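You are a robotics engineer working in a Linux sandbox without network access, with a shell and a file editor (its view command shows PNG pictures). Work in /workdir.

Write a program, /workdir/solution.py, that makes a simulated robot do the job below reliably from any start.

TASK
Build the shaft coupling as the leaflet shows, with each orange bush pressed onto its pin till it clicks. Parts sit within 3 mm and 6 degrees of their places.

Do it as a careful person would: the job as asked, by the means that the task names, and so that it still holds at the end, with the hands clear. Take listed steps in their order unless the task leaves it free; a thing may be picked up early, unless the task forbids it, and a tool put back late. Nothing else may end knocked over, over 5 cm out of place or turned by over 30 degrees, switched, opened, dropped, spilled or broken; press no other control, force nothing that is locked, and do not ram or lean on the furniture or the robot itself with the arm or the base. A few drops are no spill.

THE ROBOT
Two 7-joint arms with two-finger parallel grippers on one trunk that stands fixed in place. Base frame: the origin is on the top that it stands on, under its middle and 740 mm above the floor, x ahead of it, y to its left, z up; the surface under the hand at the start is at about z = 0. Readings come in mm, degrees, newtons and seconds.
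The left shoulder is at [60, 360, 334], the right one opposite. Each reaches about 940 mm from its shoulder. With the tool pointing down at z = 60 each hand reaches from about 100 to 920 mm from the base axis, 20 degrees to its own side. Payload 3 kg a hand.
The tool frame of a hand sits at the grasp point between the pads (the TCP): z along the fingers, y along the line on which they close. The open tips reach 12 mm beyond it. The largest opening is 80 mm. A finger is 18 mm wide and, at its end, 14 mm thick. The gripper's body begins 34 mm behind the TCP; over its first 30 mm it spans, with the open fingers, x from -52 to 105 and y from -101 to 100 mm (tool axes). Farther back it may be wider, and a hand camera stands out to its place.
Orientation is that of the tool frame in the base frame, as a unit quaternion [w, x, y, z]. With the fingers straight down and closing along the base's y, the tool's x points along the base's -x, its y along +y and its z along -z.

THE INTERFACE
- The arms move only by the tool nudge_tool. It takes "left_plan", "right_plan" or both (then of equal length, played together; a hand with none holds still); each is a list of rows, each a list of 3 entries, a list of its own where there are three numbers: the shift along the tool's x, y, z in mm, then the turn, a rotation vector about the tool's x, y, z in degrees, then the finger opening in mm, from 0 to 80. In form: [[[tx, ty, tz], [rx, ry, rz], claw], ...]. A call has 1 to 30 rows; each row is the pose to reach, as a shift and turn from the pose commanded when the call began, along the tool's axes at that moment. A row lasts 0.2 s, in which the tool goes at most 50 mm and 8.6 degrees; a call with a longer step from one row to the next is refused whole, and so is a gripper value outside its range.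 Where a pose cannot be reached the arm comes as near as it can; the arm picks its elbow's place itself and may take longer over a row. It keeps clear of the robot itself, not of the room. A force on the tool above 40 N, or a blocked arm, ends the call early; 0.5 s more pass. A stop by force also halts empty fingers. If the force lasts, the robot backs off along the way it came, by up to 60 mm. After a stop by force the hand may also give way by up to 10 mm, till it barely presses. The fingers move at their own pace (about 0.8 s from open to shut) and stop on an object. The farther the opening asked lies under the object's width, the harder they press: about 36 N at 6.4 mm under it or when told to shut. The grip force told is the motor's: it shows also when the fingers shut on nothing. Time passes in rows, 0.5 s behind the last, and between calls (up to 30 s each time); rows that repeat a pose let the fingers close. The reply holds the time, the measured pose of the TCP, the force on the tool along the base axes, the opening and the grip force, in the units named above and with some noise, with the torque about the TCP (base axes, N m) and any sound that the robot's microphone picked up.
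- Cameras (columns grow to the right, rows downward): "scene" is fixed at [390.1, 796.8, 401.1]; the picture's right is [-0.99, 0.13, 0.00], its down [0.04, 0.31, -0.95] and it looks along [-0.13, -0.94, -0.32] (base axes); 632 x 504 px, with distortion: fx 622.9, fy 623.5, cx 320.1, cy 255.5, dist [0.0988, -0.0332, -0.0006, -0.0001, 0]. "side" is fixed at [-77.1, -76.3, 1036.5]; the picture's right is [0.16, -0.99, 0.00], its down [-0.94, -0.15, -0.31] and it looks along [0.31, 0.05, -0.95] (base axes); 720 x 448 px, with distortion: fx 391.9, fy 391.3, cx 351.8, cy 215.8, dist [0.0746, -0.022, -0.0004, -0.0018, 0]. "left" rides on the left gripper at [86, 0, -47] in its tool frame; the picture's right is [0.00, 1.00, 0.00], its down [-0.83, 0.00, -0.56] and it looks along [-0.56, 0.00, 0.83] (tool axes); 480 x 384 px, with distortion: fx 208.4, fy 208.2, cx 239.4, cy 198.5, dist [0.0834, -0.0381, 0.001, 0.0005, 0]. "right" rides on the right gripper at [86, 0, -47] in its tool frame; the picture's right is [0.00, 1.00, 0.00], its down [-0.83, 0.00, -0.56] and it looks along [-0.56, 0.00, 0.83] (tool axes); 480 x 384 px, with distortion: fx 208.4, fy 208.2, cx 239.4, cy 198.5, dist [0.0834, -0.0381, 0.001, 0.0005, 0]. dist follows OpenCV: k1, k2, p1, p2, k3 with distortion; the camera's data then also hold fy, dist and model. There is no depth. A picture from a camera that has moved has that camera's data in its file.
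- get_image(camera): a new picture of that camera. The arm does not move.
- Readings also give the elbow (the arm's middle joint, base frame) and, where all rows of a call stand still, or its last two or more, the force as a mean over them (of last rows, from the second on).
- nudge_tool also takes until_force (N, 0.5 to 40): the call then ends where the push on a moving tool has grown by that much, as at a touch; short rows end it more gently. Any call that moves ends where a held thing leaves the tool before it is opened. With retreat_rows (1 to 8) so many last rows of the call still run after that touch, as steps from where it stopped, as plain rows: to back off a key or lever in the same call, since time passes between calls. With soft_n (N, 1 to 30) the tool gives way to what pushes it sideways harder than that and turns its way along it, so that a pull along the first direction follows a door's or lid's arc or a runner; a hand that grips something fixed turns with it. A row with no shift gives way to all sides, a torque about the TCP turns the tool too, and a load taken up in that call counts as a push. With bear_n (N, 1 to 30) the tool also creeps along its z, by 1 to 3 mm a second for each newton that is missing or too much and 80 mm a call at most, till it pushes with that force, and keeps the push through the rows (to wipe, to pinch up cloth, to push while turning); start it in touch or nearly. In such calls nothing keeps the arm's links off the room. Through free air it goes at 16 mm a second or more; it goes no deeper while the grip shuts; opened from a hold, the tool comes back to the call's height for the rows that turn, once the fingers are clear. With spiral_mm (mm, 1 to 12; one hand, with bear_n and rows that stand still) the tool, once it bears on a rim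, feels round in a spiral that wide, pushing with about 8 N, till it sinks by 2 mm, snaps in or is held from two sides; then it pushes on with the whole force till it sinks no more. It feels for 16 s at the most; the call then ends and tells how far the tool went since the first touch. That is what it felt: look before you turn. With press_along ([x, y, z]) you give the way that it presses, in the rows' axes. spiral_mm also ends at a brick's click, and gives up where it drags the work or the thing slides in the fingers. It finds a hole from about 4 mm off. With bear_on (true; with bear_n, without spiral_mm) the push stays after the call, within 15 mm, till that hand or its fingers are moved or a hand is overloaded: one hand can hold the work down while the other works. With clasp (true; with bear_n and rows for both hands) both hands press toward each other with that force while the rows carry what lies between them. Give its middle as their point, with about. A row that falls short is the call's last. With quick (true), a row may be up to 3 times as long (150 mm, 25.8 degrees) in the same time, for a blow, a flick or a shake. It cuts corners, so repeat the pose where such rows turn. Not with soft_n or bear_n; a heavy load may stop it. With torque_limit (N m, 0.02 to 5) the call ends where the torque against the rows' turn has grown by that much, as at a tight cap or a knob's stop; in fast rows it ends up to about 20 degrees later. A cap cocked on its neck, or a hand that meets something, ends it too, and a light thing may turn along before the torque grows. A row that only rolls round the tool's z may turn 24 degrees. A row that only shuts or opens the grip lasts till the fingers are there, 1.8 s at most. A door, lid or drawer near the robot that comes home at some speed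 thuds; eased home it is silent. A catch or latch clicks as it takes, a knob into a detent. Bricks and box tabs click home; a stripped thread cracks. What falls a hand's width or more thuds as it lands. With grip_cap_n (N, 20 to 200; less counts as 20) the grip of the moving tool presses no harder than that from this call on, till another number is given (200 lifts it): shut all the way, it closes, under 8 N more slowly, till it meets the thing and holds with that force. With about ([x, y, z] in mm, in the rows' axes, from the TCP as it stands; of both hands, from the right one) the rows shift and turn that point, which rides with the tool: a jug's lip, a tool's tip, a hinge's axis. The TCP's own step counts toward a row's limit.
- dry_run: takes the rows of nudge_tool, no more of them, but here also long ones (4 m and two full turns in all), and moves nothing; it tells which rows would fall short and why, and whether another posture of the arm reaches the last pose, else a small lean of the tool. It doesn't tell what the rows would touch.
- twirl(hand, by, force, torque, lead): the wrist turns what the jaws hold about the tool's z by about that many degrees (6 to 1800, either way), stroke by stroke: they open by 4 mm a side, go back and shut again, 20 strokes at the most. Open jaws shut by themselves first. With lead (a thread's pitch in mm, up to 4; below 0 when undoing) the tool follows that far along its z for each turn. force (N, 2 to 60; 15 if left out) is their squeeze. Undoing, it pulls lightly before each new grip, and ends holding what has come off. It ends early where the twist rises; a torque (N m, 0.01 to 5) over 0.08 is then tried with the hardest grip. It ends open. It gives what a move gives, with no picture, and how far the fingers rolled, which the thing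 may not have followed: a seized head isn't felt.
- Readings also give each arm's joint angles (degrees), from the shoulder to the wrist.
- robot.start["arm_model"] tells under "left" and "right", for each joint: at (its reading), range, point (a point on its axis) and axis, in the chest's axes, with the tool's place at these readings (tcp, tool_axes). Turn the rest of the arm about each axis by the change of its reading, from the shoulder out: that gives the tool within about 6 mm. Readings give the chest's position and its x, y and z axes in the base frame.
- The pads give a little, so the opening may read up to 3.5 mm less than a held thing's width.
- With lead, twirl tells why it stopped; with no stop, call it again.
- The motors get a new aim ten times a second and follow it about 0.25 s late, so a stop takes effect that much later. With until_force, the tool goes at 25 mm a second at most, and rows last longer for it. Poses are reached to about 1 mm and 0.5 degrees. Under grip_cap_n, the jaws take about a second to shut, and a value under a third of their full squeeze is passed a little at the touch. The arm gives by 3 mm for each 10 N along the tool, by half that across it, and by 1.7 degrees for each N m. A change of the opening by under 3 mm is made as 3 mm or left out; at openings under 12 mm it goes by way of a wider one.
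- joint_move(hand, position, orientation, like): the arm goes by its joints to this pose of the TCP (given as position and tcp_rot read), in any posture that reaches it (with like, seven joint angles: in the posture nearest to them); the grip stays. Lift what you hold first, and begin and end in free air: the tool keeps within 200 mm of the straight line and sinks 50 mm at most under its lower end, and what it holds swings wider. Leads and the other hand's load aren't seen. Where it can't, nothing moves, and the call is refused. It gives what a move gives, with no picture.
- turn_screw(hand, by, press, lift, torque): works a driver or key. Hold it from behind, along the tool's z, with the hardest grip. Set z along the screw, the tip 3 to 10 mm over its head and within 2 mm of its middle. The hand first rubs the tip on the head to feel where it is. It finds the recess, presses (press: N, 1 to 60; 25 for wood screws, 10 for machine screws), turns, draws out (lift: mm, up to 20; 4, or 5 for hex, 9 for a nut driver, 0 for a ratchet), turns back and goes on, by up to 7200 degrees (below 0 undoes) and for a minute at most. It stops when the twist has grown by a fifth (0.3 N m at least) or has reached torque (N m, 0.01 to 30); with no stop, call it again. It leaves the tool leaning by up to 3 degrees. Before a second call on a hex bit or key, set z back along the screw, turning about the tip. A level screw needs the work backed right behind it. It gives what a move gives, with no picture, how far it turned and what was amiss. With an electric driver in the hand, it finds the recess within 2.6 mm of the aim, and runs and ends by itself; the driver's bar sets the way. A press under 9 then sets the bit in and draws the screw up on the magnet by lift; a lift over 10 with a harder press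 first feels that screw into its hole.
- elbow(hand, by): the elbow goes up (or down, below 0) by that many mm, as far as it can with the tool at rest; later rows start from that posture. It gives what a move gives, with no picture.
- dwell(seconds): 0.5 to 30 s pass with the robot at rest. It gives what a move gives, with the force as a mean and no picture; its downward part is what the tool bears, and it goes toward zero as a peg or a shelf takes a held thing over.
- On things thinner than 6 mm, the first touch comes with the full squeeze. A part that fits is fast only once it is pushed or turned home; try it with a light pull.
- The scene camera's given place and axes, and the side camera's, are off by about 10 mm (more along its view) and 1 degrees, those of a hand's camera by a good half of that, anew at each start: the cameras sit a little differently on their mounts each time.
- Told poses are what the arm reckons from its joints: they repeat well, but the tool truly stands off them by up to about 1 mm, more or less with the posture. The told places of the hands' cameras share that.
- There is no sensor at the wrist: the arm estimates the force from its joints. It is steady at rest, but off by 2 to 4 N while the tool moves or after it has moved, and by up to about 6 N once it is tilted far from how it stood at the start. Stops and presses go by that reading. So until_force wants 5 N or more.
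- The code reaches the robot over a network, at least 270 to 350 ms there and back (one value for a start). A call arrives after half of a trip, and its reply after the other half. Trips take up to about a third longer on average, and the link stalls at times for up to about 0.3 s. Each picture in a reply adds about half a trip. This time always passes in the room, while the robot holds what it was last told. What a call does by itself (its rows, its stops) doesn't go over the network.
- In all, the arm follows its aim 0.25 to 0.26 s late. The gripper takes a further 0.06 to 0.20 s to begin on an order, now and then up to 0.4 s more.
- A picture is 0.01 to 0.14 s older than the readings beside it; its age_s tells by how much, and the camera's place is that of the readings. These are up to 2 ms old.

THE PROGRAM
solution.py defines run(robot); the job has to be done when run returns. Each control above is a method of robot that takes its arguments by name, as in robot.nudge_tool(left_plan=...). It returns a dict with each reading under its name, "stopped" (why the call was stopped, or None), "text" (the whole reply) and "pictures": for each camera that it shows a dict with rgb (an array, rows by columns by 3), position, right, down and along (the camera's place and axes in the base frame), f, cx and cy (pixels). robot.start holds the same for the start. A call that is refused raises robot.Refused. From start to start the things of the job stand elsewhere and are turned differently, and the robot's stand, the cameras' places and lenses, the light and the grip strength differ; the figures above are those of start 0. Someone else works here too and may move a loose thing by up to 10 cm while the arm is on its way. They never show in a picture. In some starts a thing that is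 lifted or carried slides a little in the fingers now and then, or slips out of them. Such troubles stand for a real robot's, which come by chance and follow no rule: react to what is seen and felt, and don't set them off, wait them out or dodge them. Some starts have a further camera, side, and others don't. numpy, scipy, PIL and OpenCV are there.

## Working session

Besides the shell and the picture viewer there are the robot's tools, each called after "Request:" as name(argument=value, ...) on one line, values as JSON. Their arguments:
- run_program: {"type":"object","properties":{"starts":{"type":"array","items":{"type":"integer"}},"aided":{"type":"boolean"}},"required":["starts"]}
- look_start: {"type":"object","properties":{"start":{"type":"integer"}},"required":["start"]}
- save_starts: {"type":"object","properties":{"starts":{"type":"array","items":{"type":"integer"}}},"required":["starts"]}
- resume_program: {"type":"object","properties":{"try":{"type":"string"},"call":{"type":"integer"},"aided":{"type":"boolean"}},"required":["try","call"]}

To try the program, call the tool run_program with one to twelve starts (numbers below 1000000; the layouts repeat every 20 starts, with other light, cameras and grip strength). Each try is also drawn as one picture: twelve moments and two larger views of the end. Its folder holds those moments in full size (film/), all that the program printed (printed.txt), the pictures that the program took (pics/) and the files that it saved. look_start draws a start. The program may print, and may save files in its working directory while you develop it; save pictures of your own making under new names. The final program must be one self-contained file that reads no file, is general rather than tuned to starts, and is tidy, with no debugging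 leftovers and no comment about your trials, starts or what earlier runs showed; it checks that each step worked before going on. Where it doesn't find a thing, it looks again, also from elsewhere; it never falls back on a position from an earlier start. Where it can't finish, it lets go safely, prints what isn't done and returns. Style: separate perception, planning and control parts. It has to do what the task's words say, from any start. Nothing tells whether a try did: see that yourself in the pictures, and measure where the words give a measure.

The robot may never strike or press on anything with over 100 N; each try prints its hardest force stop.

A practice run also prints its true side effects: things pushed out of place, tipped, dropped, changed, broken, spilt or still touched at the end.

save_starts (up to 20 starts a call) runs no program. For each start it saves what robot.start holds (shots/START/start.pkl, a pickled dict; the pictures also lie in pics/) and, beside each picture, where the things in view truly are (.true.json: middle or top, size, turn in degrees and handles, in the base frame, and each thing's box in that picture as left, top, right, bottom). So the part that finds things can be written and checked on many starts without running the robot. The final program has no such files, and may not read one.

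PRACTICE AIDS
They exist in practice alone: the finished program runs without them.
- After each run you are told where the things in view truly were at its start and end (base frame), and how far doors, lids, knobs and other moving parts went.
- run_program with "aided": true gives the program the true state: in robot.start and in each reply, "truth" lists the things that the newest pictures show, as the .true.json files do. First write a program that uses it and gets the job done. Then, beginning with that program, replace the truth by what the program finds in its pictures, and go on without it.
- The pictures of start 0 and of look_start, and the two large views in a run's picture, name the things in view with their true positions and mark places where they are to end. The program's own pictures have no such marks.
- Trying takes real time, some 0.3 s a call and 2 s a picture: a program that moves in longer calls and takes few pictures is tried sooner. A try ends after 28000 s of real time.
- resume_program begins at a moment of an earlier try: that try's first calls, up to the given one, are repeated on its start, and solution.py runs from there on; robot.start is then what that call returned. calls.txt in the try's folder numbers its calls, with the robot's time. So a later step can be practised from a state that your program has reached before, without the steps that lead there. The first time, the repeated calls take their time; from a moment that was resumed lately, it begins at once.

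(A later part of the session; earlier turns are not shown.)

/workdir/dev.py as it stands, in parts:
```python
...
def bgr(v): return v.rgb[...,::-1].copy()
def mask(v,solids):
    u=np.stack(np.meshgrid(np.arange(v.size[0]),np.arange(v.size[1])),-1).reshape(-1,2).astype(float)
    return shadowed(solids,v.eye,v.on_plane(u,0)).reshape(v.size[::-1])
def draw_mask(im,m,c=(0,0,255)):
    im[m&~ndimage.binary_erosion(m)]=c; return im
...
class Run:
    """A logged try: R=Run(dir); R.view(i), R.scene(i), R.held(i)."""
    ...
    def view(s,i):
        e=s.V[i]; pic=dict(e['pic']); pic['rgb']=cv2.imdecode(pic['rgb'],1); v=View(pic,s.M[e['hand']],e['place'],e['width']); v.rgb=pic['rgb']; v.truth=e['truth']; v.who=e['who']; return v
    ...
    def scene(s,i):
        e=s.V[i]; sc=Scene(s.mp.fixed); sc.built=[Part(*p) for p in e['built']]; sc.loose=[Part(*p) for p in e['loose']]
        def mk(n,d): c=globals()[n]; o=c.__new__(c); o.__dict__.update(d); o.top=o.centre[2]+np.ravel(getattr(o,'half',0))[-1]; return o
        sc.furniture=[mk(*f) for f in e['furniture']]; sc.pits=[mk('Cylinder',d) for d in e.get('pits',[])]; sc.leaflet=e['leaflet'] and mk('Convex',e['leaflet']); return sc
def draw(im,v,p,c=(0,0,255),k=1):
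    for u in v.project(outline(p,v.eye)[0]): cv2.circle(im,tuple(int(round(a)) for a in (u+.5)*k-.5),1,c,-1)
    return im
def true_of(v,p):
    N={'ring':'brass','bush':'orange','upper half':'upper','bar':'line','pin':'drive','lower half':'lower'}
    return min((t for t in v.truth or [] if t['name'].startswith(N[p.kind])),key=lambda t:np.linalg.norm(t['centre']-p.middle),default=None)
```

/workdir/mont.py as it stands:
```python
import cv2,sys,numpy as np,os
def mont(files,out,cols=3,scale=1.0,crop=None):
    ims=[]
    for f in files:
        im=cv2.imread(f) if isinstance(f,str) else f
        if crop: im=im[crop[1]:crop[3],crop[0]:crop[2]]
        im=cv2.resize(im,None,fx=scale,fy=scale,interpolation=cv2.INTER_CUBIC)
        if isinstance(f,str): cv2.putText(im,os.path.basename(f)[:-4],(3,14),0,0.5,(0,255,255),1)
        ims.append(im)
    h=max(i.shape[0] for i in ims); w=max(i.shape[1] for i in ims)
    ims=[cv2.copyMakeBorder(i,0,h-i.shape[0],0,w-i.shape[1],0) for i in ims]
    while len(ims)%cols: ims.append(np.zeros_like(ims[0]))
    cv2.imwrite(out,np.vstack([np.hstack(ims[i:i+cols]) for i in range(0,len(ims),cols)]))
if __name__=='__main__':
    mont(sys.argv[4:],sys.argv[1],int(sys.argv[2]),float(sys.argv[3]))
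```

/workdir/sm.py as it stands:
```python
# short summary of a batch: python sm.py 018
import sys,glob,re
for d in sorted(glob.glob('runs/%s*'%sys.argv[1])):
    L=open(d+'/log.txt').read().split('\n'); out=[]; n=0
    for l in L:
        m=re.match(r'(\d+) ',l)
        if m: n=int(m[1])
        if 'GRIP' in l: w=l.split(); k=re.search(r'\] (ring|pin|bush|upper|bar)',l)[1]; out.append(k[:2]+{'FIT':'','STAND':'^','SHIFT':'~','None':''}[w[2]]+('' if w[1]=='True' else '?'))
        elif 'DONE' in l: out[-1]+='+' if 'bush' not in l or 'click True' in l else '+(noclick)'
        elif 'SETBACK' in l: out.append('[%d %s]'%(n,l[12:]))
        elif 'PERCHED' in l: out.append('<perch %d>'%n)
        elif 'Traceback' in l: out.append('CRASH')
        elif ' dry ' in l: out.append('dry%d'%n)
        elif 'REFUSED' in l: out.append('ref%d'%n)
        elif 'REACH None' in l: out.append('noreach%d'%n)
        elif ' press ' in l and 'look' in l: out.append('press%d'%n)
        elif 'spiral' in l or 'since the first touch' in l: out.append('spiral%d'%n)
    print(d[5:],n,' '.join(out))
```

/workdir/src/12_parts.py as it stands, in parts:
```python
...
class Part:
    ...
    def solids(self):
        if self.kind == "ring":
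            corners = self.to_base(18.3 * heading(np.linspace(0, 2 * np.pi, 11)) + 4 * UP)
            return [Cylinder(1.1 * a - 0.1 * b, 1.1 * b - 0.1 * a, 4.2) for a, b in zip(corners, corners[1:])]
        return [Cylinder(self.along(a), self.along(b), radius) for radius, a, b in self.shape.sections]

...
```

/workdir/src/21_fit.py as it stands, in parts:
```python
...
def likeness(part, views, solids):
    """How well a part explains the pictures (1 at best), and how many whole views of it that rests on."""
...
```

Request:
run_program(starts=[101,103,106,107,108,109,111,112,113,114,115,117], aided=true)

```text
start 101: the program ran to its end; ended at 1042 s after 495 calls; force stops 0; side effects: none; picture: runs/022_start101/film.png
truly, at the start (base frame, mm): brass distance ring middle [489.0, -12.0, 4.0], turned -47.0 degrees; drive pin middle [432.0, -18.0, 20.0], turned -9.0 degrees; drive pin middle [442.0, 161.0, 20.0], turned 118.0 degrees; drive pin middle [441.0, 77.0, 20.0], turned -122.0 degrees; drive pin middle [582.0, 373.0, 20.0], turned -63.0 degrees; drive pin middle [511.0, 146.0, 20.0], turned -176.0 degrees; drive pin middle [405.0, 271.0, 20.0], turned 82.0 degrees; upper coupling half middle [442.0, -311.0, 22.0], turned -144.0 degrees; line-up bar middle [361.0, 166.0, 47.0], turned 19.0 degrees; orange bush middle [360.0, -176.0, 9.0], turned -102.0 degrees; orange bush middle [235.0, 153.0, 9.0], turned 47.0 degrees; orange bush middle [242.0, -84.0, 9.0], turned 55.0 degrees; orange bush middle [136.0, 41.0, 9.0], turned -52.0 degrees; orange bush middle [217.0, 27.0, 9.0], turned 122.0 degrees; orange bush middle [283.0, -78.0, 9.0], turned -111.0 degrees; leaflet middle [646.0, 96.0, 133.0], turned -89.0 degrees
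truly, at the end (base frame, mm): brass distance ring middle [331.0, 60.0, 54.0], turned -32.0 degrees; drive pin middle [360.0, 78.0, 55.0], turned -24.0 degrees; drive pin middle [300.0, 42.0, 55.0], turned 180.0 degrees; drive pin middle [331.0, 25.0, 55.0], turned 172.0 degrees; drive pin middle [361.0, 43.0, 55.0], turned -128.0 degrees; drive pin middle [330.0, 95.0, 55.0], turned 108.0 degrees; drive pin middle [300.0, 77.0, 55.0], turned 40.0 degrees; upper coupling half middle [330.0, 60.0, 80.0], turned 151.0 degrees; line-up bar middle [330.0, 60.0, 74.0], turned -23.0 degrees; orange bush middle [360.0, 78.0, 66.0], turned -102.0 degrees; orange bush middle [330.0, 95.0, 66.0], turned 124.0 degrees; orange bush middle [331.0, 25.0, 66.0], turned 9.0 degrees; orange bush middle [300.0, 77.0, 66.0], turned -160.0 degrees; orange bush middle [361.0, 43.0, 66.0], turned 39.0 degrees; brown box lid flap middle [265.0, -904.0, 2.0], turned to 0.0 degrees (shut 90.0, open 0.0)
truly, parts that move: brown box lid flap turns from 90 (shut) to 0 (open) degrees: 0 at the start, 0 to 0 on the way, 0 at the end
Setback: the bench has changed near a ring.
Setback: a pin does not show in its seat.
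Setback: the hand did not get where it was sent.
Setback: a pin slipped out of the hand.
The coupling is built.
calls 495 views 142 real 1299 s cpu 165

start 103: the program ran to its end; ended at 1084 s after 471 calls; force stops 0; side effects: none; picture: runs/022_start103/film.png
truly, at the start (base frame, mm): brass distance ring middle [315.0, 192.0, 4.0], turned -107.0 degrees; drive pin middle [213.0, 370.0, 20.0], turned 46.0 degrees; drive pin middle [274.0, 380.0, 20.0], turned 168.0 degrees; drive pin middle [220.0, -126.0, 20.0], turned 70.0 degrees; drive pin middle [138.0, 194.0, 20.0], turned -157.0 degrees; drive pin middle [87.0, 36.0, 20.0], turned 61.0 degrees; drive pin middle [371.0, 37.0, 20.0], turned 112.0 degrees; upper coupling half middle [357.0, -305.0, 22.0], turned 144.0 degrees; line-up bar middle [501.0, 304.0, 47.0], turned -70.0 degrees; orange bush middle [178.0, -105.0, 9.0], turned -86.0 degrees; orange bush middle [130.0, -26.0, 9.0], turned 164.0 degrees; orange bush middle [158.0, 112.0, 9.0], turned -38.0 degrees; orange bush middle [113.0, 151.0, 9.0], turned -15.0 degrees; orange bush middle [231.0, 90.0, 9.0], turned -71.0 degrees; orange bush middle [165.0, -330.0, 9.0], turned 143.0 degrees; leaflet middle [507.0, 5.0, 133.0], turned -90.0 degrees
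truly, at the end (base frame, mm): brass distance ring middle [231.0, 10.0, 54.0], turned 13.0 degrees; drive pin middle [231.0, -25.0, 55.0], turned 136.0 degrees; drive pin middle [261.0, 28.0, 55.0], turned -144.0 degrees; drive pin middle [200.0, -8.0, 55.0], turned -50.0 degrees; drive pin middle [200.0, 27.0, 55.0], turned -157.0 degrees; drive pin middle [230.0, 45.0, 55.0], turned 135.0 degrees; drive pin middle [261.0, -7.0, 55.0], turned -68.0 degrees; upper coupling half middle [231.0, 10.0, 80.0], turned 151.0 degrees; line-up bar middle [231.0, 10.0, 74.0], turned -144.0 degrees; orange bush middle [231.0, -25.0, 66.0], turned -88.0 degrees; orange bush middle [200.0, 27.0, 66.0], turned 135.0 degrees; orange bush middle [230.0, 45.0, 66.0], turned -23.0 degrees; orange bush middle [261.0, 28.0, 66.0], turned -44.0 degrees; orange bush middle [261.0, -7.0, 66.0], turned -101.0 degrees; orange bush middle [200.0, -8.0, 66.0], turned 25.0 degrees
Setback: the hand did not get where it was sent.
The coupling is built.
calls 471 views 129 real 1333 s cpu 176

start 106: the program ran to its end; ended at 928 s after 420 calls; force stops 0; side effects: none; picture: runs/022_start106/film.png
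truly, at the start (base frame, mm): brass distance ring middle [237.0, 141.0, 4.0], turned -9.0 degrees; drive pin middle [314.0, 452.0, 20.0], turned -76.0 degrees; drive pin middle [60.0, 172.0, 20.0], turned -7.0 degrees; drive pin middle [281.0, -73.0, 20.0], turned -138.0 degrees; drive pin middle [153.0, 176.0, 20.0], turned 69.0 degrees; drive pin middle [380.0, 235.0, 20.0], turned -81.0 degrees; drive pin middle [454.0, -84.0, 20.0], turned 153.0 degrees; upper coupling half middle [316.0, -178.0, 22.0], turned -166.0 degrees; line-up bar middle [478.0, 134.0, 47.0], turned -105.0 degrees; orange bush middle [149.0, 50.0, 9.0], turned -151.0 degrees; orange bush middle [194.0, 53.0, 9.0], turned -126.0 degrees; orange bush middle [309.0, 5.0, 9.0], turned 101.0 degrees; orange bush middle [238.0, 54.0, 9.0], turned -163.0 degrees; orange bush middle [412.0, -12.0, 9.0], turned 61.0 degrees; orange bush middle [188.0, -89.0, 9.0], turned -139.0 degrees; leaflet middle [623.0, 96.0, 133.0], turned -91.0 degrees
truly, at the end (base frame, mm): brass distance ring middle [330.0, 110.0, 54.0], turned -10.0 degrees; drive pin middle [300.0, 93.0, 55.0], turned 57.0 degrees; drive pin middle [361.0, 93.0, 55.0], turned 54.0 degrees; drive pin middle [361.0, 128.0, 55.0], turned 87.0 degrees; drive pin middle [330.0, 146.0, 55.0], turned -5.0 degrees; drive pin middle [300.0, 128.0, 55.0], turned -50.0 degrees; drive pin middle [330.0, 75.0, 55.0], turned 67.0 degrees; upper coupling half middle [330.0, 110.0, 80.0], turned 90.0 degrees; line-up bar middle [330.0, 110.0, 74.0], turned -105.0 degrees; orange bush middle [300.0, 128.0, 66.0], turned -120.0 degrees; orange bush middle [330.0, 75.0, 66.0], turned -96.0 degrees; orange bush middle [330.0, 146.0, 66.0],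 turned 121.0 degrees; orange bush middle [300.0, 93.0, 66.0], turned 1.0 degrees; orange bush middle [361.0, 128.0, 66.0], turned 107.0 degrees; orange bush middle [361.0, 93.0, 66.0], turned -151.0 degrees; brown box lid flap middle [265.0, -854.0, 2.0], turned to 0.0 degrees (shut 90.0, open 0.0)
truly, parts that move: brown box lid flap turns from 90 (shut) to 0 (open) degrees: 0 at the start, 0 to 0 on the way, 0 at the end
The coupling is built.
calls 420 views 113 real 1211 s cpu 110

start 107: the program ran to its end; ended at 877 s after 412 calls; force stops 0; side effects: none; picture: runs/022_start107/film.png
truly, at the start (base frame, mm): brass distance ring middle [317.0, 109.0, 4.0], turned -148.0 degrees; drive pin middle [170.0, 266.0, 20.0], turned -134.0 degrees; drive pin middle [453.0, 51.0, 20.0], turned -163.0 degrees; drive pin middle [146.0, 106.0, 20.0], turned -131.0 degrees; drive pin middle [254.0, 86.0, 20.0], turned -106.0 degrees; drive pin middle [341.0, -95.0, 20.0], turned 146.0 degrees; drive pin middle [493.0, 356.0, 20.0], turned 160.0 degrees; upper coupling half middle [388.0, -213.0, 22.0], turned 112.0 degrees; line-up bar middle [387.0, 134.0, 47.0], turned -103.0 degrees; orange bush middle [213.0, -247.0, 9.0], turned 155.0 degrees; orange bush middle [171.0, -176.0, 9.0], turned 25.0 degrees; orange bush middle [206.0, -28.0, 9.0], turned 175.0 degrees; orange bush middle [75.0, -146.0, 9.0], turned -144.0 degrees; orange bush middle [494.0, -209.0, 9.0], turned -36.0 degrees; orange bush middle [265.0, -71.0, 9.0], turned -47.0 degrees; leaflet middle [622.0, 123.0, 133.0], turned -89.0 degrees
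truly, at the end (base frame, mm): brass distance ring middle [331.0, 10.0, 54.0], turned -146.0 degrees; drive pin middle [330.0, 44.0, 55.0], turned -13.0 degrees; drive pin middle [301.0, -9.0, 55.0], turned 91.0 degrees; drive pin middle [331.0, -26.0, 55.0], turned -119.0 degrees; drive pin middle [300.0, 26.0, 55.0], turned -45.0 degrees; drive pin middle [361.0, 27.0, 55.0], turned -165.0 degrees; drive pin middle [361.0, -8.0, 55.0], turned 114.0 degrees; upper coupling half middle [330.0, 9.0, 80.0], turned 151.0 degrees; line-up bar middle [330.0, 9.0, 74.0], turned -116.0 degrees; orange bush middle [330.0, 44.0, 66.0], turned -84.0 degrees; orange bush middle [361.0, 27.0, 66.0], turned 72.0 degrees; orange bush middle [301.0, -9.0, 66.0], turned -139.0 degrees; orange bush middle [331.0, -26.0, 66.0], turned -112.0 degrees; orange bush middle [300.0, 26.0, 66.0], turned 56.0 degrees; orange bush middle [361.0, -8.0, 66.0], turned 179.0 degrees
Setback: a ring is not where it seemed.
The coupling is built.
calls 412 views 117 real 1166 s cpu 133

start 108: the program ran to its end; ended at 840 s after 397 calls; force stops 0; side effects: none; picture: runs/022_start108/film.png
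truly, at the start (base frame, mm): brass distance ring middle [422.0, 44.0, 4.0], turned -94.0 degrees; drive pin middle [479.0, 63.0, 20.0], turned -155.0 degrees; drive pin middle [567.0, 302.0, 20.0], turned -169.0 degrees; drive pin middle [446.0, 108.0, 20.0], turned 167.0 degrees; drive pin middle [182.0, 88.0, 20.0], turned -76.0 degrees; drive pin middle [197.0, 229.0, 20.0], turned 5.0 degrees; drive pin middle [393.0, 151.0, 20.0], turned -50.0 degrees; upper coupling half middle [379.0, -274.0, 22.0], turned 104.0 degrees; line-up bar middle [423.0, 220.0, 47.0], turned -8.0 degrees; orange bush middle [62.0, -185.0, 9.0], turned 154.0 degrees; orange bush middle [207.0, 0.0, 9.0], turned -173.0 degrees; orange bush middle [476.0, -32.0, 9.0], turned -159.0 degrees; orange bush middle [433.0, -67.0, 9.0], turned 100.0 degrees; orange bush middle [215.0, -228.0, 9.0], turned -115.0 degrees; orange bush middle [482.0, -117.0, 9.0], turned 149.0 degrees; leaflet middle [635.0, 54.0, 133.0], turned -90.0 degrees
truly, at the end (base frame, mm): brass distance ring middle [331.0, 10.0, 54.0], turned -94.0 degrees; drive pin middle [300.0, 27.0, 55.0], turned -111.0 degrees; drive pin middle [331.0, -25.0, 55.0], turned 11.0 degrees; drive pin middle [330.0, 45.0, 55.0], turned 138.0 degrees; drive pin middle [361.0, 27.0, 55.0], turned -135.0 degrees; drive pin middle [361.0, -7.0, 55.0], turned -37.0 degrees; drive pin middle [301.0, -8.0, 55.0], turned -50.0 degrees; upper coupling half middle [331.0, 9.0, 80.0], turned 91.0 degrees; line-up bar middle [331.0, 9.0, 74.0], turned 37.0 degrees; orange bush middle [300.0, 27.0, 66.0], turned 170.0 degrees; orange bush middle [361.0, -7.0, 66.0], turned 97.0 degrees; orange bush middle [301.0, -8.0, 66.0], turned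 -83.0 degrees; orange bush middle [330.0, 45.0, 66.0], turned -169.0 degrees; orange bush middle [361.0, 27.0, 66.0], turned -98.0 degrees; orange bush middle [331.0, -25.0, 66.0], turned 180.0 degrees
The coupling is built.
calls 397 views 113 real 1100 s cpu 107

start 109: the program ran to its end; ended at 907 s after 447 calls; force stops 0; side effects: none; picture: runs/022_start109/film.png
truly, at the start (base frame, mm): brass distance ring middle [245.0, 105.0, 4.0], turned 119.0 degrees; drive pin middle [212.0, 52.0, 20.0], turned 100.0 degrees; drive pin middle [364.0, 207.0, 20.0], turned 87.0 degrees; drive pin middle [355.0, 80.0, 20.0], turned -104.0 degrees; drive pin middle [482.0, 125.0, 20.0], turned -140.0 degrees; drive pin middle [481.0, 254.0, 20.0], turned 74.0 degrees; drive pin middle [473.0, 180.0, 20.0], turned -7.0 degrees; upper coupling half middle [180.0, -75.0, 22.0], turned 75.0 degrees; line-up bar middle [145.0, 30.0, 47.0], turned -55.0 degrees; orange bush middle [325.0, -166.0, 9.0], turned -78.0 degrees; orange bush middle [228.0, -280.0, 9.0], turned -122.0 degrees; orange bush middle [438.0, -316.0, 9.0], turned -39.0 degrees; orange bush middle [400.0, -120.0, 9.0], turned 80.0 degrees; orange bush middle [376.0, -189.0, 9.0], turned -18.0 degrees; orange bush middle [462.0, 2.0, 9.0], turned 62.0 degrees; leaflet middle [644.0, -103.0, 133.0], turned -87.0 degrees
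truly, at the end (base frame, mm): brass distance ring middle [331.0, -40.0, 54.0], turned 132.0 degrees; drive pin middle [361.0, -58.0, 55.0], turned 38.0 degrees; drive pin middle [331.0, -5.0, 55.0], turned -63.0 degrees; drive pin middle [361.0, -23.0, 55.0], turned -135.0 degrees; drive pin middle [301.0, -23.0, 55.0], turned 144.0 degrees; drive pin middle [331.0, -75.0, 55.0], turned 73.0 degrees; drive pin middle [301.0, -58.0, 55.0], turned 38.0 degrees; upper coupling half middle [331.0, -40.0, 80.0], turned 90.0 degrees; line-up bar middle [331.0, -40.0, 74.0], turned -144.0 degrees; orange bush middle [301.0, -23.0, 66.0], turned -168.0 degrees; orange bush middle [301.0, -58.0, 66.0], turned -73.0 degrees; orange bush middle [361.0, -58.0, 66.0], turned -84.0 degrees; orange bush middle [331.0, -75.0, 66.0], turned 32.0 degrees; orange bush middle [331.0, -5.0, 66.0], turned 43.0 degrees; orange bush middle [361.0, -23.0, 66.0], turned 47.0 degrees
Setback: a pin slipped out of the hand.
Setback: the bench has changed near a pin.
Setback: the bench has changed near a bush.
Setback: a bush slipped out of the hand.
The coupling is built.
calls 447 views 132 real 1267 s cpu 149

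start 111: the program ran to its end; ended at 1045 s after 498 calls; force stops 0; side effects: none; picture: runs/022_start111/film.png
truly, at the start (base frame, mm): brass distance ring middle [402.0, -92.0, 4.0], turned 3.0 degrees; drive pin middle [505.0, 268.0, 20.0], turned -69.0 degrees; drive pin middle [482.0, 193.0, 20.0], turned -67.0 degrees; drive pin middle [133.0, 177.0, 20.0], turned -45.0 degrees; drive pin middle [419.0, 165.0, 20.0], turned 29.0 degrees; drive pin middle [329.0, 137.0, 20.0], turned -72.0 degrees; drive pin middle [172.0, 16.0, 20.0], turned -80.0 degrees; upper coupling half middle [150.0, -178.0, 22.0], turned -116.0 degrees; line-up bar middle [479.0, 395.0, 47.0], turned -11.0 degrees; orange bush middle [305.0, -145.0, 9.0], turned -76.0 degrees; orange bush middle [218.0, 20.0, 9.0], turned 113.0 degrees; orange bush middle [276.0, -72.0, 9.0], turned 105.0 degrees; orange bush middle [482.0, 6.0, 9.0], turned -29.0 degrees; orange bush middle [246.0, -30.0, 9.0], turned -106.0 degrees; orange bush middle [419.0, -286.0, 9.0], turned -28.0 degrees; leaflet middle [650.0, 95.0, 133.0], turned -89.0 degrees
truly, at the end (base frame, mm): brass distance ring middle [331.0, 10.0, 54.0], turned -35.0 degrees; drive pin middle [361.0, -8.0, 55.0], turned -144.0 degrees; drive pin middle [301.0, 28.0, 55.0], turned -67.0 degrees; drive pin middle [331.0, -25.0, 55.0], turned -143.0 degrees; drive pin middle [331.0, 45.0, 55.0], turned -30.0 degrees; drive pin middle [301.0, -8.0, 55.0], turned 154.0 degrees; drive pin middle [361.0, 27.0, 55.0], turned 68.0 degrees; upper coupling half middle [331.0, 10.0, 80.0], turned 30.0 degrees; line-up bar middle [331.0, 10.0, 74.0], turned -66.0 degrees; orange bush middle [301.0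, 28.0, 66.0], turned 29.0 degrees; orange bush middle [331.0, -25.0, 66.0], turned -150.0 degrees; orange bush middle [301.0, -8.0, 66.0], turned 165.0 degrees; orange bush middle [361.0, 27.0, 66.0], turned -165.0 degrees; orange bush middle [331.0, 45.0, 66.0], turned 63.0 degrees; orange bush middle [361.0, -8.0, 66.0], turned -103.0 degrees
Setback: a ring slipped out of the hand.
Setback: the hand did not get where it was sent.
Setback: a pin slipped out of the hand.
Setback: a bar slipped out of the hand.
The coupling is built.
calls 498 views 142 real 1252 s cpu 133

start 112: the program ran to its end; ended at 893 s after 426 calls; force stops 0; side effects: none; picture: runs/022_start112/film.png
truly, at the start (base frame, mm): brass distance ring middle [491.0, -7.0, 4.0], turned -70.0 degrees; drive pin middle [486.0, 69.0, 20.0], turned 68.0 degrees; drive pin middle [364.0, 28.0, 20.0], turned 126.0 degrees; drive pin middle [428.0, -206.0, 20.0], turned -85.0 degrees; drive pin middle [418.0, 294.0, 20.0], turned 63.0 degrees; drive pin middle [236.0, 10.0, 20.0], turned 130.0 degrees; drive pin middle [323.0, 4.0, 20.0], turned 12.0 degrees; upper coupling half middle [327.0, -420.0, 22.0], turned -71.0 degrees; line-up bar middle [562.0, 194.0, 47.0], turned 157.0 degrees; orange bush middle [316.0, -323.0, 9.0], turned 23.0 degrees; orange bush middle [495.0, -81.0, 9.0], turned -81.0 degrees; orange bush middle [452.0, -137.0, 9.0], turned -179.0 degrees; orange bush middle [398.0, -325.0, 9.0], turned 81.0 degrees; orange bush middle [393.0, -270.0, 9.0], turned -141.0 degrees; orange bush middle [390.0, -215.0, 9.0], turned 171.0 degrees; leaflet middle [637.0, -119.0, 133.0], turned -92.0 degrees
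truly, at the end (base frame, mm): brass distance ring middle [331.0, -91.0, 54.0], turned -86.0 degrees; drive pin middle [331.0, -56.0, 55.0], turned 130.0 degrees; drive pin middle [361.0, -73.0, 55.0], turned 157.0 degrees; drive pin middle [300.0, -73.0, 55.0], turned 49.0 degrees; drive pin middle [331.0, -126.0, 55.0], turned 34.0 degrees; drive pin middle [361.0, -108.0, 55.0], turned -64.0 degrees; drive pin middle [300.0, -108.0, 55.0], turned -16.0 degrees; upper coupling half middle [331.0, -91.0, 80.0], turned 150.0 degrees; line-up bar middle [331.0, -91.0, 74.0], turned 142.0 degrees; orange bush middle [331.0, -126.0, 66.0], turned 53.0 degrees; orange bush middle [361.0, -73.0, 66.0], turned -3.0 degrees; orange bush middle [300.0, -108.0, 66.0], turned 30.0 degrees; orange bush middle [361.0, -108.0, 66.0], turned -91.0 degrees; orange bush middle [300.0, -73.0, 66.0], turned -171.0 degrees; orange bush middle [331.0, -56.0, 66.0], turned -156.0 degrees; yellow tray middle [295.0, 900.0, 13.0], turned -93.0 degrees
Setback: a bush slipped out of the hand.
Setback: a upper half slipped out of the hand.
The coupling is built.
calls 426 views 124 real 1126 s cpu 108

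start 113: the program ran to its end; ended at 925 s after 436 calls; force stops 0; side effects: none; picture: runs/022_start113/film.png
truly, at the start (base frame, mm): brass distance ring middle [235.0, 147.0, 4.0], turned 173.0 degrees; drive pin middle [293.0, 120.0, 20.0], turned -175.0 degrees; drive pin middle [500.0, 186.0, 20.0], turned -119.0 degrees; drive pin middle [159.0, -47.0, 20.0], turned 62.0 degrees; drive pin middle [244.0, 83.0, 20.0], turned -137.0 degrees; drive pin middle [178.0, 189.0, 20.0], turned -82.0 degrees; drive pin middle [432.0, 189.0, 20.0], turned -149.0 degrees; upper coupling half middle [331.0, -348.0, 22.0], turned 29.0 degrees; line-up bar middle [102.0, 39.0, 47.0], turned -16.0 degrees; orange bush middle [417.0, -69.0, 9.0], turned -162.0 degrees; orange bush middle [153.0, -224.0, 9.0], turned -5.0 degrees; orange bush middle [254.0, -112.0, 9.0], turned -116.0 degrees; orange bush middle [334.0, -105.0, 9.0], turned 63.0 degrees; orange bush middle [195.0, -92.0, 9.0], turned 60.0 degrees; orange bush middle [316.0, -195.0, 9.0], turned 112.0 degrees; leaflet middle [649.0, -35.0, 133.0], turned -92.0 degrees
truly, at the end (base frame, mm): brass distance ring middle [330.0, 11.0, 54.0], turned 127.0 degrees; drive pin middle [360.0, -7.0, 55.0], turned 89.0 degrees; drive pin middle [330.0, -24.0, 55.0], turned -89.0 degrees; drive pin middle [360.0, 28.0, 55.0], turned 91.0 degrees; drive pin middle [330.0, 46.0, 55.0], turned 43.0 degrees; drive pin middle [300.0, 28.0, 55.0], turned -7.0 degrees; drive pin middle [300.0, -6.0, 55.0], turned -92.0 degrees; upper coupling half middle [330.0, 11.0, 80.0], turned -30.0 degrees; line-up bar middle [330.0, 11.0, 74.0], turned 14.0 degrees; orange bush middle [300.0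, 28.0, 66.0], turned 153.0 degrees; orange bush middle [300.0, -6.0, 66.0], turned -132.0 degrees; orange bush middle [360.0, 28.0, 66.0], turned -10.0 degrees; orange bush middle [330.0, 46.0, 66.0], turned 108.0 degrees; orange bush middle [330.0, -24.0, 66.0], turned 14.0 degrees; orange bush middle [360.0, -7.0, 66.0], turned 7.0 degrees
Setback: a bush slipped out of the hand.
The coupling is built.
calls 436 views 124 real 1171 s cpu 118

start 114: the program ran to its end; ended at 1102 s after 509 calls; force stops 0; side effects: none; picture: runs/022_start114/film.png
truly, at the start (base frame, mm): brass distance ring middle [397.0, 21.0, 4.0], turned -91.0 degrees; drive pin middle [154.0, 56.0, 20.0], turned -15.0 degrees; drive pin middle [45.0, 125.0, 20.0], turned 162.0 degrees; drive pin middle [429.0, 169.0, 20.0], turned 92.0 degrees; drive pin middle [438.0, -46.0, 20.0], turned -16.0 degrees; drive pin middle [353.0, 364.0, 20.0], turned -111.0 degrees; drive pin middle [204.0, -133.0, 20.0], turned -43.0 degrees; upper coupling half middle [321.0, -293.0, 22.0], turned 128.0 degrees; line-up bar middle [352.0, 154.0, 47.0], turned -23.0 degrees; orange bush middle [198.0, -43.0, 9.0], turned 176.0 degrees; orange bush middle [338.0, -198.0, 9.0], turned 178.0 degrees; orange bush middle [203.0, -238.0, 9.0], turned 173.0 degrees; orange bush middle [363.0, 80.0, 9.0], turned 173.0 degrees; orange bush middle [121.0, -58.0, 9.0], turned 177.0 degrees; orange bush middle [368.0, -93.0, 9.0], turned -127.0 degrees; leaflet middle [571.0, 52.0, 133.0], turned -87.0 degrees
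truly, at the end (base frame, mm): brass distance ring middle [281.0, -40.0, 54.0], turned 5.0 degrees; drive pin middle [250.0, -58.0, 55.0], turned -66.0 degrees; drive pin middle [281.0, -5.0, 55.0], turned -158.0 degrees; drive pin middle [250.0, -22.0, 55.0], turned 36.0 degrees; drive pin middle [281.0, -75.0, 55.0], turned 8.0 degrees; drive pin middle [311.0, -57.0, 55.0], turned -21.0 degrees; drive pin middle [311.0, -23.0, 55.0], turned 18.0 degrees; upper coupling half middle [281.0, -40.0, 80.0], turned 150.0 degrees; line-up bar middle [281.0, -40.0, 74.0], turned 142.0 degrees; orange bush middle [250.0, -58.0, 66.0], turned -64.0 degrees; orange bush middle [281.0, -75.0, 66.0], turned 149.0 degrees; orange bush middle [311.0, -57.0, 66.0], turned -113.0 degrees; orange bush middle [250.0, -22.0, 66.0], turned 67.0 degrees; orange bush middle [281.0, -5.0, 66.0], turned -137.0 degrees; orange bush middle [311.0, -23.0, 66.0], turned -82.0 degrees
Setback: a ring slipped out of the hand.
Setback: a pin slipped out of the hand.
Setback: a pin slipped out of the hand.
Setback: the bench has changed near a bush.
Setback: the bench has changed near a bush.
The coupling is built.
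calls 509 views 146 real 1272 s cpu 154

start 115: the program ran to its end; ended at 841 s after 399 calls; force stops 0; side effects: none; picture: runs/022_start115/film.png
truly, at the start (base frame, mm): brass distance ring middle [340.0, 229.0, 4.0], turned -156.0 degrees; drive pin middle [476.0, 456.0, 20.0], turned -124.0 degrees; drive pin middle [301.0, -101.0, 20.0], turned -113.0 degrees; drive pin middle [293.0, 468.0, 20.0], turned 94.0 degrees; drive pin middle [425.0, 317.0, 20.0], turned 101.0 degrees; drive pin middle [205.0, 69.0, 20.0], turned -176.0 degrees; drive pin middle [164.0, 183.0, 20.0], turned -120.0 degrees; upper coupling half middle [408.0, -140.0, 22.0], turned 63.0 degrees; line-up bar middle [439.0, 207.0, 47.0], turned 118.0 degrees; orange bush middle [274.0, -45.0, 9.0], turned 42.0 degrees; orange bush middle [284.0, 10.0, 9.0], turned 177.0 degrees; orange bush middle [340.0, 19.0, 9.0], turned 119.0 degrees; orange bush middle [148.0, -203.0, 9.0], turned -110.0 degrees; orange bush middle [287.0, -179.0, 9.0], turned -165.0 degrees; orange bush middle [83.0, -68.0, 9.0], turned -110.0 degrees; leaflet middle [618.0, 121.0, 133.0], turned -95.0 degrees
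truly, at the end (base frame, mm): brass distance ring middle [331.0, 110.0, 54.0], turned -156.0 degrees; drive pin middle [330.0, 145.0, 55.0], turned 71.0 degrees; drive pin middle [361.0, 128.0, 55.0], turned -68.0 degrees; drive pin middle [300.0, 126.0, 55.0], turned 49.0 degrees; drive pin middle [301.0, 91.0, 55.0], turned -120.0 degrees; drive pin middle [362.0, 93.0, 55.0], turned 128.0 degrees; drive pin middle [332.0, 75.0, 55.0], turned -164.0 degrees; upper coupling half middle [331.0, 109.0, 80.0], turned 32.0 degrees; line-up bar middle [331.0, 110.0, 74.0], turned 105.0 degrees; orange bush middle [301.0, 91.0, 66.0], turned -30.0 degrees; orange bush middle [362.0, 93.0, 66.0], turned -150.0 degrees; orange bush middle [332.0, 75.0, 66.0], turned -150.0 degrees; orange bush middle [330.0, 145.0, 66.0], turned -61.0 degrees; orange bush middle [361.0, 128.0, 66.0], turned -148.0 degrees; orange bush middle [300.0, 126.0, 66.0], turned 147.0 degrees; brown box lid flap middle [265.0, -854.0, 2.0], turned to 0.0 degrees (shut 90.0, open 0.0)
truly, parts that move: brown box lid flap turns from 90 (shut) to 0 (open) degrees: 0 at the start, 0 to 0 on the way, 0 at the end
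The coupling is built.
calls 399 views 112 real 1043 s cpu 107

start 117: the program ran to its end; ended at 862 s after 409 calls; force stops 0; side effects: none; picture: runs/022_start117/film.png
truly, at the start (base frame, mm): brass distance ring middle [170.0, 243.0, 4.0], turned -127.0 degrees; drive pin middle [446.0, 141.0, 20.0], turned 72.0 degrees; drive pin middle [203.0, -95.0, 20.0], turned -119.0 degrees; drive pin middle [299.0, 371.0, 20.0], turned 135.0 degrees; drive pin middle [409.0, 159.0, 20.0], turned -154.0 degrees; drive pin middle [455.0, -48.0, 20.0], turned 32.0 degrees; drive pin middle [243.0, 359.0, 20.0], turned 75.0 degrees; upper coupling half middle [383.0, -199.0, 22.0], turned 52.0 degrees; line-up bar middle [388.0, 207.0, 47.0], turned -150.0 degrees; orange bush middle [391.0, 100.0, 9.0], turned -29.0 degrees; orange bush middle [161.0, -212.0, 9.0], turned -62.0 degrees; orange bush middle [360.0, -307.0, 9.0], turned 153.0 degrees; orange bush middle [400.0, -378.0, 9.0], turned -158.0 degrees; orange bush middle [288.0, -101.0, 9.0], turned -82.0 degrees; orange bush middle [298.0, 91.0, 9.0], turned 121.0 degrees; leaflet middle [625.0, -64.0, 133.0], turned -93.0 degrees
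truly, at the end (base frame, mm): brass distance ring middle [330.0, 11.0, 54.0], turned -37.0 degrees; drive pin middle [300.0, -7.0, 55.0], turned 162.0 degrees; drive pin middle [360.0, 28.0, 55.0], turned 119.0 degrees; drive pin middle [360.0, -7.0, 55.0], turned 60.0 degrees; drive pin middle [330.0, 46.0, 55.0], turned -31.0 degrees; drive pin middle [330.0, -24.0, 55.0], turned -30.0 degrees; drive pin middle [300.0, 28.0, 55.0], turned 75.0 degrees; upper coupling half middle [330.0, 10.0, 80.0], turned -30.0 degrees; line-up bar middle [330.0, 10.0, 74.0], turned -135.0 degrees; orange bush middle [360.0, -7.0, 66.0], turned 47.0 degrees; orange bush middle [330.0, 46.0, 66.0], turned -17.0 degrees; orange bush middle [330.0, -24.0, 66.0], turned -134.0 degrees; orange bush middle [360.0, 28.0, 66.0], turned 20.0 degrees; orange bush middle [300.0, -7.0, 66.0], turned -95.0 degrees; orange bush middle [300.0, 28.0, 66.0], turned 92.0 degrees
The coupling is built.
calls 409 views 112 real 1072 s cpu 113
```

```bash
cd /workdir; cp -r src bak/b022; python sm.py 022 | sed 's/ slipped out of the hand/ slip/g'; for s in 101 103 111; do n=$(grep -n "did not get" runs/022_start$s/log.txt | cut -d: -f1); sed -n "$((n-7)),$((n))p" runs/022_start$s/log.txt | cut -c1-330; echo; done; n=$(grep -n "does not show" runs/022_start101/log.txt | cut -d: -f1); sed -n "$((n-16)),$((n+9))p" runs/022_start101/log.txt | cut -c1-230
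```

```text
022_start101 495 [53 the bench has changed near a ring] ri+ pi [105 a pin does not show in its seat] pi [131 the hand did not get where it was sent] pi [163 a pin slip] pi+ pi+ pi+ pi+ pi^ pi+ bu+ bu+ bu+ bu+ bu+ bu+ up+ ba+
022_start103 471 ri+ pi+ [103 the hand did not get where it was sent] pi+ pi+ pi+ pi+ pi+ bu+ bu+(noclick) press277 bu+ bu^ bu+ bu+ bu^ bu+ up+ ba+
022_start106 420 ri+ pi+ pi+ pi+ pi+ pi+ pi+ bu+ bu+ bu+ bu+(noclick) press317 bu+ bu+ up+ ba+
022_start107 412 [57 a ring is not where it seemed] ri+ pi+ pi+ pi+ pi+ pi+ pi+ bu+ bu+ bu+ bu+ bu+ bu+ up+ ba+
022_start108 397 ri+ pi+ pi+ pi+ pi+ pi+ pi+ bu+(noclick) press235 bu+ bu+ bu+ bu+ bu+ up+ ba+
022_start109 447 ri+ pi [84 a pin slip] pi+ [117 the bench has changed near a pin] pi+ pi+ pi+ pi+ pi+ [236 the bench has changed near a bush] bu+ bu+ bu [300 a bush slip] bu+ bu+ bu+ bu+ up+ ba+
022_start111 498 ri [59 a ring slip] [75 the hand did not get where it was sent] ri+ pi+ pi [141 a pin slip] pi+ pi+ pi+ pi+ pi^ pi+ bu+(noclick) press313 bu+ bu+ bu+ bu+ bu+ up+ ba [466 a bar slip] ba+
022_start112 426 ri+ pi+ pi+ pi+ pi+ pi+ pi+ bu+ bu+ bu [260 a bush slip] bu spiral291+ bu+ bu+ bu+ up [371 a upper half slip] up+ ba+
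022_start113 436 ri+ pi+ pi+ pi+ pi+ pi+ pi+ bu+ bu+ bu+ bu+ bu+ bu [326 a bush slip] bu^ bu spiral384+ up+ ba+
022_start114 509 ri [65 a ring slip] pi+ pi+ pi [132 a pin slip] pi+ pi+ pi+ pi~ pi^ [234 a pin slip] pi^ pi+ bu+ bu+ [342 the bench has changed near a bush] bu+ bu+ bu+ [430 the bench has changed near a bush] bu+ up+ ba+
022_start115 399 ri+ pi+ pi+ pi+ pi+ pi+ pi+ bu spiral234+ bu+ bu+ bu+ bu+ bu+ up+ ba+
022_start117 409 ri+ pi+ pi+ pi+ pi+ pi+ pi+ bu+ bu+ bu+ bu+ bu+(noclick) press327 bu+ up+ ba+
127 jm l seat t280 [468.  447.1 245.4] err [-0.5 -0.5 -0.2] F [1.4, -1.3, 0.4] w 7.0 q [  4 -16 -16 150  -6  46 -17] dq 1 
128 jm l seat t284 [360.5  76.7 155.1] err [-0.4  0.1 -0.5] F [-0.6, -0.8, 1.5] w 7.0 q [  42   -4    2  154    0   30 -106] dq 6 
   REACH ('pin', 'left', array([360.5,  76.7,  72.2]), 'yaw -150 tilt 0 cost 0.5', 16, False, 'FIT')
130 look l look_with_load<seat view 43
   HELD [-0.7 -0.  37.1] [  0.2  -0.  -57.3] pin [359.6  76.6 137.5] off [-0.4 -0.4 -0.5] tilt 0/0
   SEAT [360.4  77.4  34.8] lower half [330.2  59.7  24.8] off [ 0.2 -0.3 -6.2] tilt 0/0 yaw 0.5
131 go l line_up<seat t288 [360.8  77.7  93.9] err [-0.  -0.3 17.8] F [-0.1, -0.1, 2.5] w 7.0  ["stopped in row 11 (left hand): the force on the tool changed by as much as was asked; the commanded pose now lies on the row's line, as far along as t"]
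!!! SETBACK the hand did not get where it was sent

97 jm l take t230 [370.7  37.6 155. ] err [0.1 0.1 0.2] F [-2.1, 1.0, 0.6] w 16.2 q [  56    2  -10  147    1   32 -105] dq 6 
   REACH ('pin', 'left', array([370.7,  37.6,  37. ]), 'yaw -150 tilt 0 cost 0.2', 22, False, 'FIT')
99 go l take t232 [370.7  37.6 155. ] err [0.3 0.2 0.2] F [-2.0, 1.1, 0.7] w 22.2  
100 look l take view 33
101 go l take t238 [370.7  38.   60. ] err [ 0.5 -0.1 -0.4] F [-0.9, 0.0, 0.8] w 22.2  
102 look l take view 34
103 go l take t242 [370.8  38.   37. ] err [-0.1 -0.2  1.4] F [-0.7, 0.6, 1.5] w 22.2  ["stopped in row 11 (left hand): the force on the tool changed by as much as was asked; the commanded pose now lies on the row's line, as far along as t"]
!!! SETBACK the hand did not get where it was sent

   REACH ('ring', 'left', array([407.6, -91.4,  14.8]), 'yaw -60 tilt 0 cost 0.3', 56, False, 'FIT')
70 go l take t161 [407.6 -91.4 132.5] err [-0.   0.2 -0.4] F [0.0, 0.2, -0.2] w 56.2  
71 look l take view 26
72 go l take t163 [408.  -92.3 132.5] err [-0.  -0.1 -0.1] F [0.8, 1.4, -0.7] w 56.2  
73 go l take t168 [408.  -92.3  28.3] err [-0.   0.   0.3] F [-0.3, 0.2, 2.4] w 56.2  
74 look l take view 27
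75 go l take t171 [407.8 -92.4  14.5] err [ 0.3 -0.3  6. ] F [-0.5, 0.6, 3.0] w 56.2  ["stopped in row 6 (left hand): the force on the tool changed by as much as was asked; the commanded pose now lies on the row's line, as far along as th"]
!!! SETBACK the hand did not get where it was sent

   GRIP True FIT held [ 0.1  0.1 37.2] [ -0.3  -0.1 -57.3] pin [432.4 -18.4  20.1] off [ 0.4 -0.4  0.1] tilt 0/0
95 go r rise<take t214 [432.4 -18.4 155. ] err [-0.3  0.   0.4] F [-1.5, 0.4, -0.7] w 7.3  
96 jm r seat t217 [360.   75.7 155.2] err [-0.4  0.5  0.1] F [0.2, -0.4, 0.7] w 7.3 q [ 54  12   1 132  -1  35  26] dq 1 
   REACH ('pin', 'right', array([360. ,  75.7,  72.4]), 'yaw 30 tilt 0 cost 0.3', 16, False, 'FIT')
98 look r look_with_load<seat view 34
   HELD [ 0.1  0.  37.2] [ -0.3  -0.  -57.3] pin [359.7  76.3 138.1] off [-0.3  0.3  0.1] tilt 0/0
   SEAT [360.  77.  35.] lower half [329.5  59.7  25. ] off [-0.5 -0.3 -6. ] tilt 0/0 yaw -0.4
99 go r line_up<seat t222 [359.9  77.   94.2] err [-0.  -0.3 -0.3] F [-1.7, -0.3, 2.1] w 7.3  
100 look r look_with_load<seat view 35
   HELD [ 0.1  0.  37.2] [ -0.3  -0.  -57.3] pin [360.   76.7  76.7] off [-0.  -0.3 -0.3] tilt 0/0
   SEAT [360.2  76.7  35.2] lower half [329.8  59.3  25.2] off [-0.2 -0.7 -5.8] tilt 0/0 yaw -0.4
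101 go r line_up<seat t223 [360.2  76.6  91.4] err [-0.1  0.1  0.3] F [-1.7, 0.7, 1.2] w 7.3  
102 go r push_in<seat t228 [360.2  76.6  65.2] err [-0.2  0.4  6.8] F [-1.0, -0.1, 1.1] w 7.3  ["stopped in row 18 (right hand): the force on the tool changed by as much as was asked; the commanded pose now lies on the row's line,
103 go r release<seat t230 [360.2  76.6  72. ] err [-0.2  0.4 -0.1] F [-0.8, 0.0, 0.7] w 16.2  
104 go r rise<seat t232 [360.2  76.6 155.2] err [0.2 0.1 0.3] F [-1.2, 0.4, 1.6] w 16.2  
105 look r confirm view 36
!!! SETBACK a pin does not show in its seat
106 jm r look_around<recover t235 [330.7  72.6 191.1] err [-0.   0.3 -0.1] F [0.2, -0.9, 0.7] w 16.2 q [ 60  18  -2 114   0  73  -2] dq 0 
107 go r look_around<recover t237 [330.7  72.6 191.1] err [-0.   0.3 -0.2] F [0.2, -0.9, 0.8] w 20.2  
108 look r look_around<recover view 37
109 jm r look_around<recover t240 [465.9 103.3 191.1] err [0.  0.6 0.1] F [-0.5, -1.2, 1.2] w 20.2 q [52 36 -2 85 -3 84 -9] dq 1 
110 look r look_around<recover view 38
111 jm r look_around<recover t244 [371.7 205.  191.1] err [-0.8  0.2 -0.6] F [-1.4, -0.1, 0.1] w 20.2 q [60 42  2 75 -1 88  2] dq 2 
112 look r look_around<recover view 39
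   SCENE up(440,-312,22) bu(216,27,9) bu(242,-83,8) bu(136,40,9) bu(284,-78,8) bu(360,-176,8) bu(235,152,9) ba(361,169,46) pi_(586,383,9) pi(578,375,19) pi(511,144,19) pi(440,76,19) pi(406,269,19) pi(441,158,19) built 2 missing []
113 jm r park<take t250 [ 438.8 -197.9  378.9] err [-0.4 -0.1 -0.3] F [-0.1, 0.7, 0.4] w 20.2 q [ 64 -32 -35 137 -19  71   7] dq 0 
```

```bash
cd /workdir; grep -n SCENE runs/022_start101/log.txt | head -3 | cut -c1-300; sed -n '/^103 /,/^116 /p' runs/022_start103/log.txt | grep -E "REACH|GRIP| go " | cut -c1-170;  sed -n '/^75 /,/^95 /p' runs/022_start111/log.txt | grep -E "REACH|GRIP|SCENE" | cut -c1-200; cat > t43.py <<'E'
from dev import *
ims=[]
for d,i,k in (('022_start103',34,'pin'),('022_start111',27,'ring'),('022_start107',None,'ring')):
    R=Run(d)
    if i is None: i=max(j for j,e in enumerate(R.V) if e['n']<=57)
    v=R.view(i); sc=R.scene(i); p=min([q for q in sc.loose if q.kind==k],key=lambda q:np.linalg.norm(q.middle-v.place))
    im=draw(bgr(v),v,p); draw_mask(im,mask(v,sc.furniture+[sc.leaflet]),(255,0,0)); ims.append(im)
    print(d,p.middle,true_of(v,p),likeness(p,[v],sc.solids(p)))
cv2.imwrite('v/a.png',np.hstack(ims))
E
python t43.py; sed -n '/^50 /,/^58 /p' runs/022_start107/log.txt | cut -c1-200
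```

```text
51:   SCENE up(440,-312,22) ri(489,-12,3) bu(216,27,9) bu(242,-83,8) bu(136,40,9) bu(284,-78,8) bu(360,-176,8) bu(235,152,9) ba(361,169,46) pi_(586,383,9) pi(432,-15,19) pi(404,274,20) pi(442,164,19) pi(578,375,19) pi(511,150,20) built 1 missing []
64:   SCENE up(440,-312,22) ri(489,-12,3) bu(216,27,9) bu(242,-83,8) bu(136,40,9) bu(284,-78,8) bu(360,-176,8) bu(235,152,9) ba(361,169,46) pi_(586,383,9) pi(432,-15,19) pi(442,164,19) pi(578,375,19) pi(511,144,19) pi(440,76,19) pi(406,269,19) built 1 missing []
95:   SCENE up(440,-312,22) bu(216,27,9) bu(242,-83,8) bu(136,40,9) bu(284,-78,8) bu(360,-176,8) bu(235,152,9) ba(361,169,46) pi_(586,383,9) pi(432,-17,19) pi(578,375,19) pi(511,144,19) pi(441,77,19) pi(406,269,19) pi(441,158,19) built 2 missing []
103 go l take t242 [370.8  38.   37. ] err [-0.1 -0.2  1.4] F [-0.7, 0.6, 1.5] w 22.2  ["stopped in row 11 (left hand): the force on the tool changed by as much as was as
104 go l rise<recover t245 [370.8  38.  155. ] err [-0.3 -0.9 -0.5] F [-1.7, 0.6, -0.4] w 22.2  
106 go l look_around<recover t251 [325.7 -42.9 191.1] err [ 0.3 -0.2 -0.3] F [-0.9, 2.1, 0.0] w 19.2  
   SCENE up(149,-178,21) bu(218,20,9) bu(246,-30,8) bu(481,5,8) bu(276,-71,8) bu(305,-145,8) bu(417,-287,9) ba(478,395,46) pi(172,16,20) pi(132,176,19) pi(328,137,19) pi(504,267,19) pi(481,193,19) pi(
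   REACH ('ring', 'left', array([451.8, -58.5,  14.6]), 'yaw -60 tilt 0 cost 0.2', 56, False, 'FIT')
   GRIP True FIT held [ 0.1 -0.1 14.4] [  0.1  -0.1 -57.3] ring [451.7 -60.6   4.1] off [ 0.7 -0.6  0.1] tilt 0/0
022_start103 [370.71  37.96  19.99] {'name': 'drive pin', 'centre': [371.0, 37.0, 20.0], 'size': [17.0, 17.0, 40.0], 'yaw': 112.0, 'tilt': 0, 'foot_top_z': [0.0, 40.0]} (np.float64(0.9907459616661072), np.float64(1.0))
022_start111 [408.01 -92.34   4.29] {'name': 'brass distance ring', 'centre': [451.0, -60.0, 4.0], 'size': [42.0, 42.0, 8.0], 'yaw': -6.0, 'tilt': 0, 'foot_top_z': [0.0, 8.0]} (np.float64(0.0), np.float64(1.0))
022_start107 [319.11 108.07   3.56] {'name': 'brass distance ring', 'centre': [277.0, 117.0, 4.0], 'size': [42.0, 42.0, 8.0], 'yaw': -147.0, 'tilt': 0, 'foot_top_z': [0.0, 8.0]} (np.float64(-0.12619122862815857), np.float64(1.0))
50 go r calibrate<survey t98 [330.2   9.7 190. ] err [-0.1 -0.6  0.3] F [0.1, 1.2, 1.2] w 20.3  
   LEAFLET [620.4 122.5 134. ] [622.0, 123.0, 133.0] pits 7 furniture [(294.0, 239.0, 16), (419.0, 291.0, 30), (294.0, 163.0, 7), (294.0, 313.0, 7), (417.0, 258.0, 7), (418.0, 322.0, 7), (330.0, 10.0,
   SCENE up(386,-215,22) ri(317,109,3) bu(265,-71,8) bu(204,-27,9) bu(170,-175,9) bu(493,-213,9) bu(75,-146,9) bu(211,-247,9) ba(386,136,46) pi(147,106,20) pi(341,-95,19) pi(254,86,19) pi(453,48,20) p
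51 jm r take t131 [315.2 113.5 135.5] err [-0.   0.2  0.1] F [-1.5, 1.0, -0.7] w 20.3 q [ 71  28  -1 110 -29  72 -33] dq 3 
   REACH ('ring', 'right', array([315.2, 113.5,  17.1]), 'yaw 120 tilt 38 cost 7.0', 49, False, 'STAND')
53 go r take t134 [315.2 113.5 135.5] err [-0.   0.1  0.1] F [-1.5, 1.2, -0.8] w 49.4  
54 look r take view 20
55 go r take t136 [316.6 112.4 135.5] err [-0.4  0.1  0.1] F [-1.8, 1.3, -0.8] w 49.4  
56 go r take t141 [316.6 112.4  30.6] err [-0.1  0.   0. ] F [-1.2, 1.0, 1.2] w 49.4  
57 look r take view 21
!!! SETBACK a ring is not where it seemed
58 go r rise<recover t144 [316.6 112.4 135.5] err [ 0.1 -0.1  0.1] F [-0.7, 2.6, -2.2] w 49.4  
```

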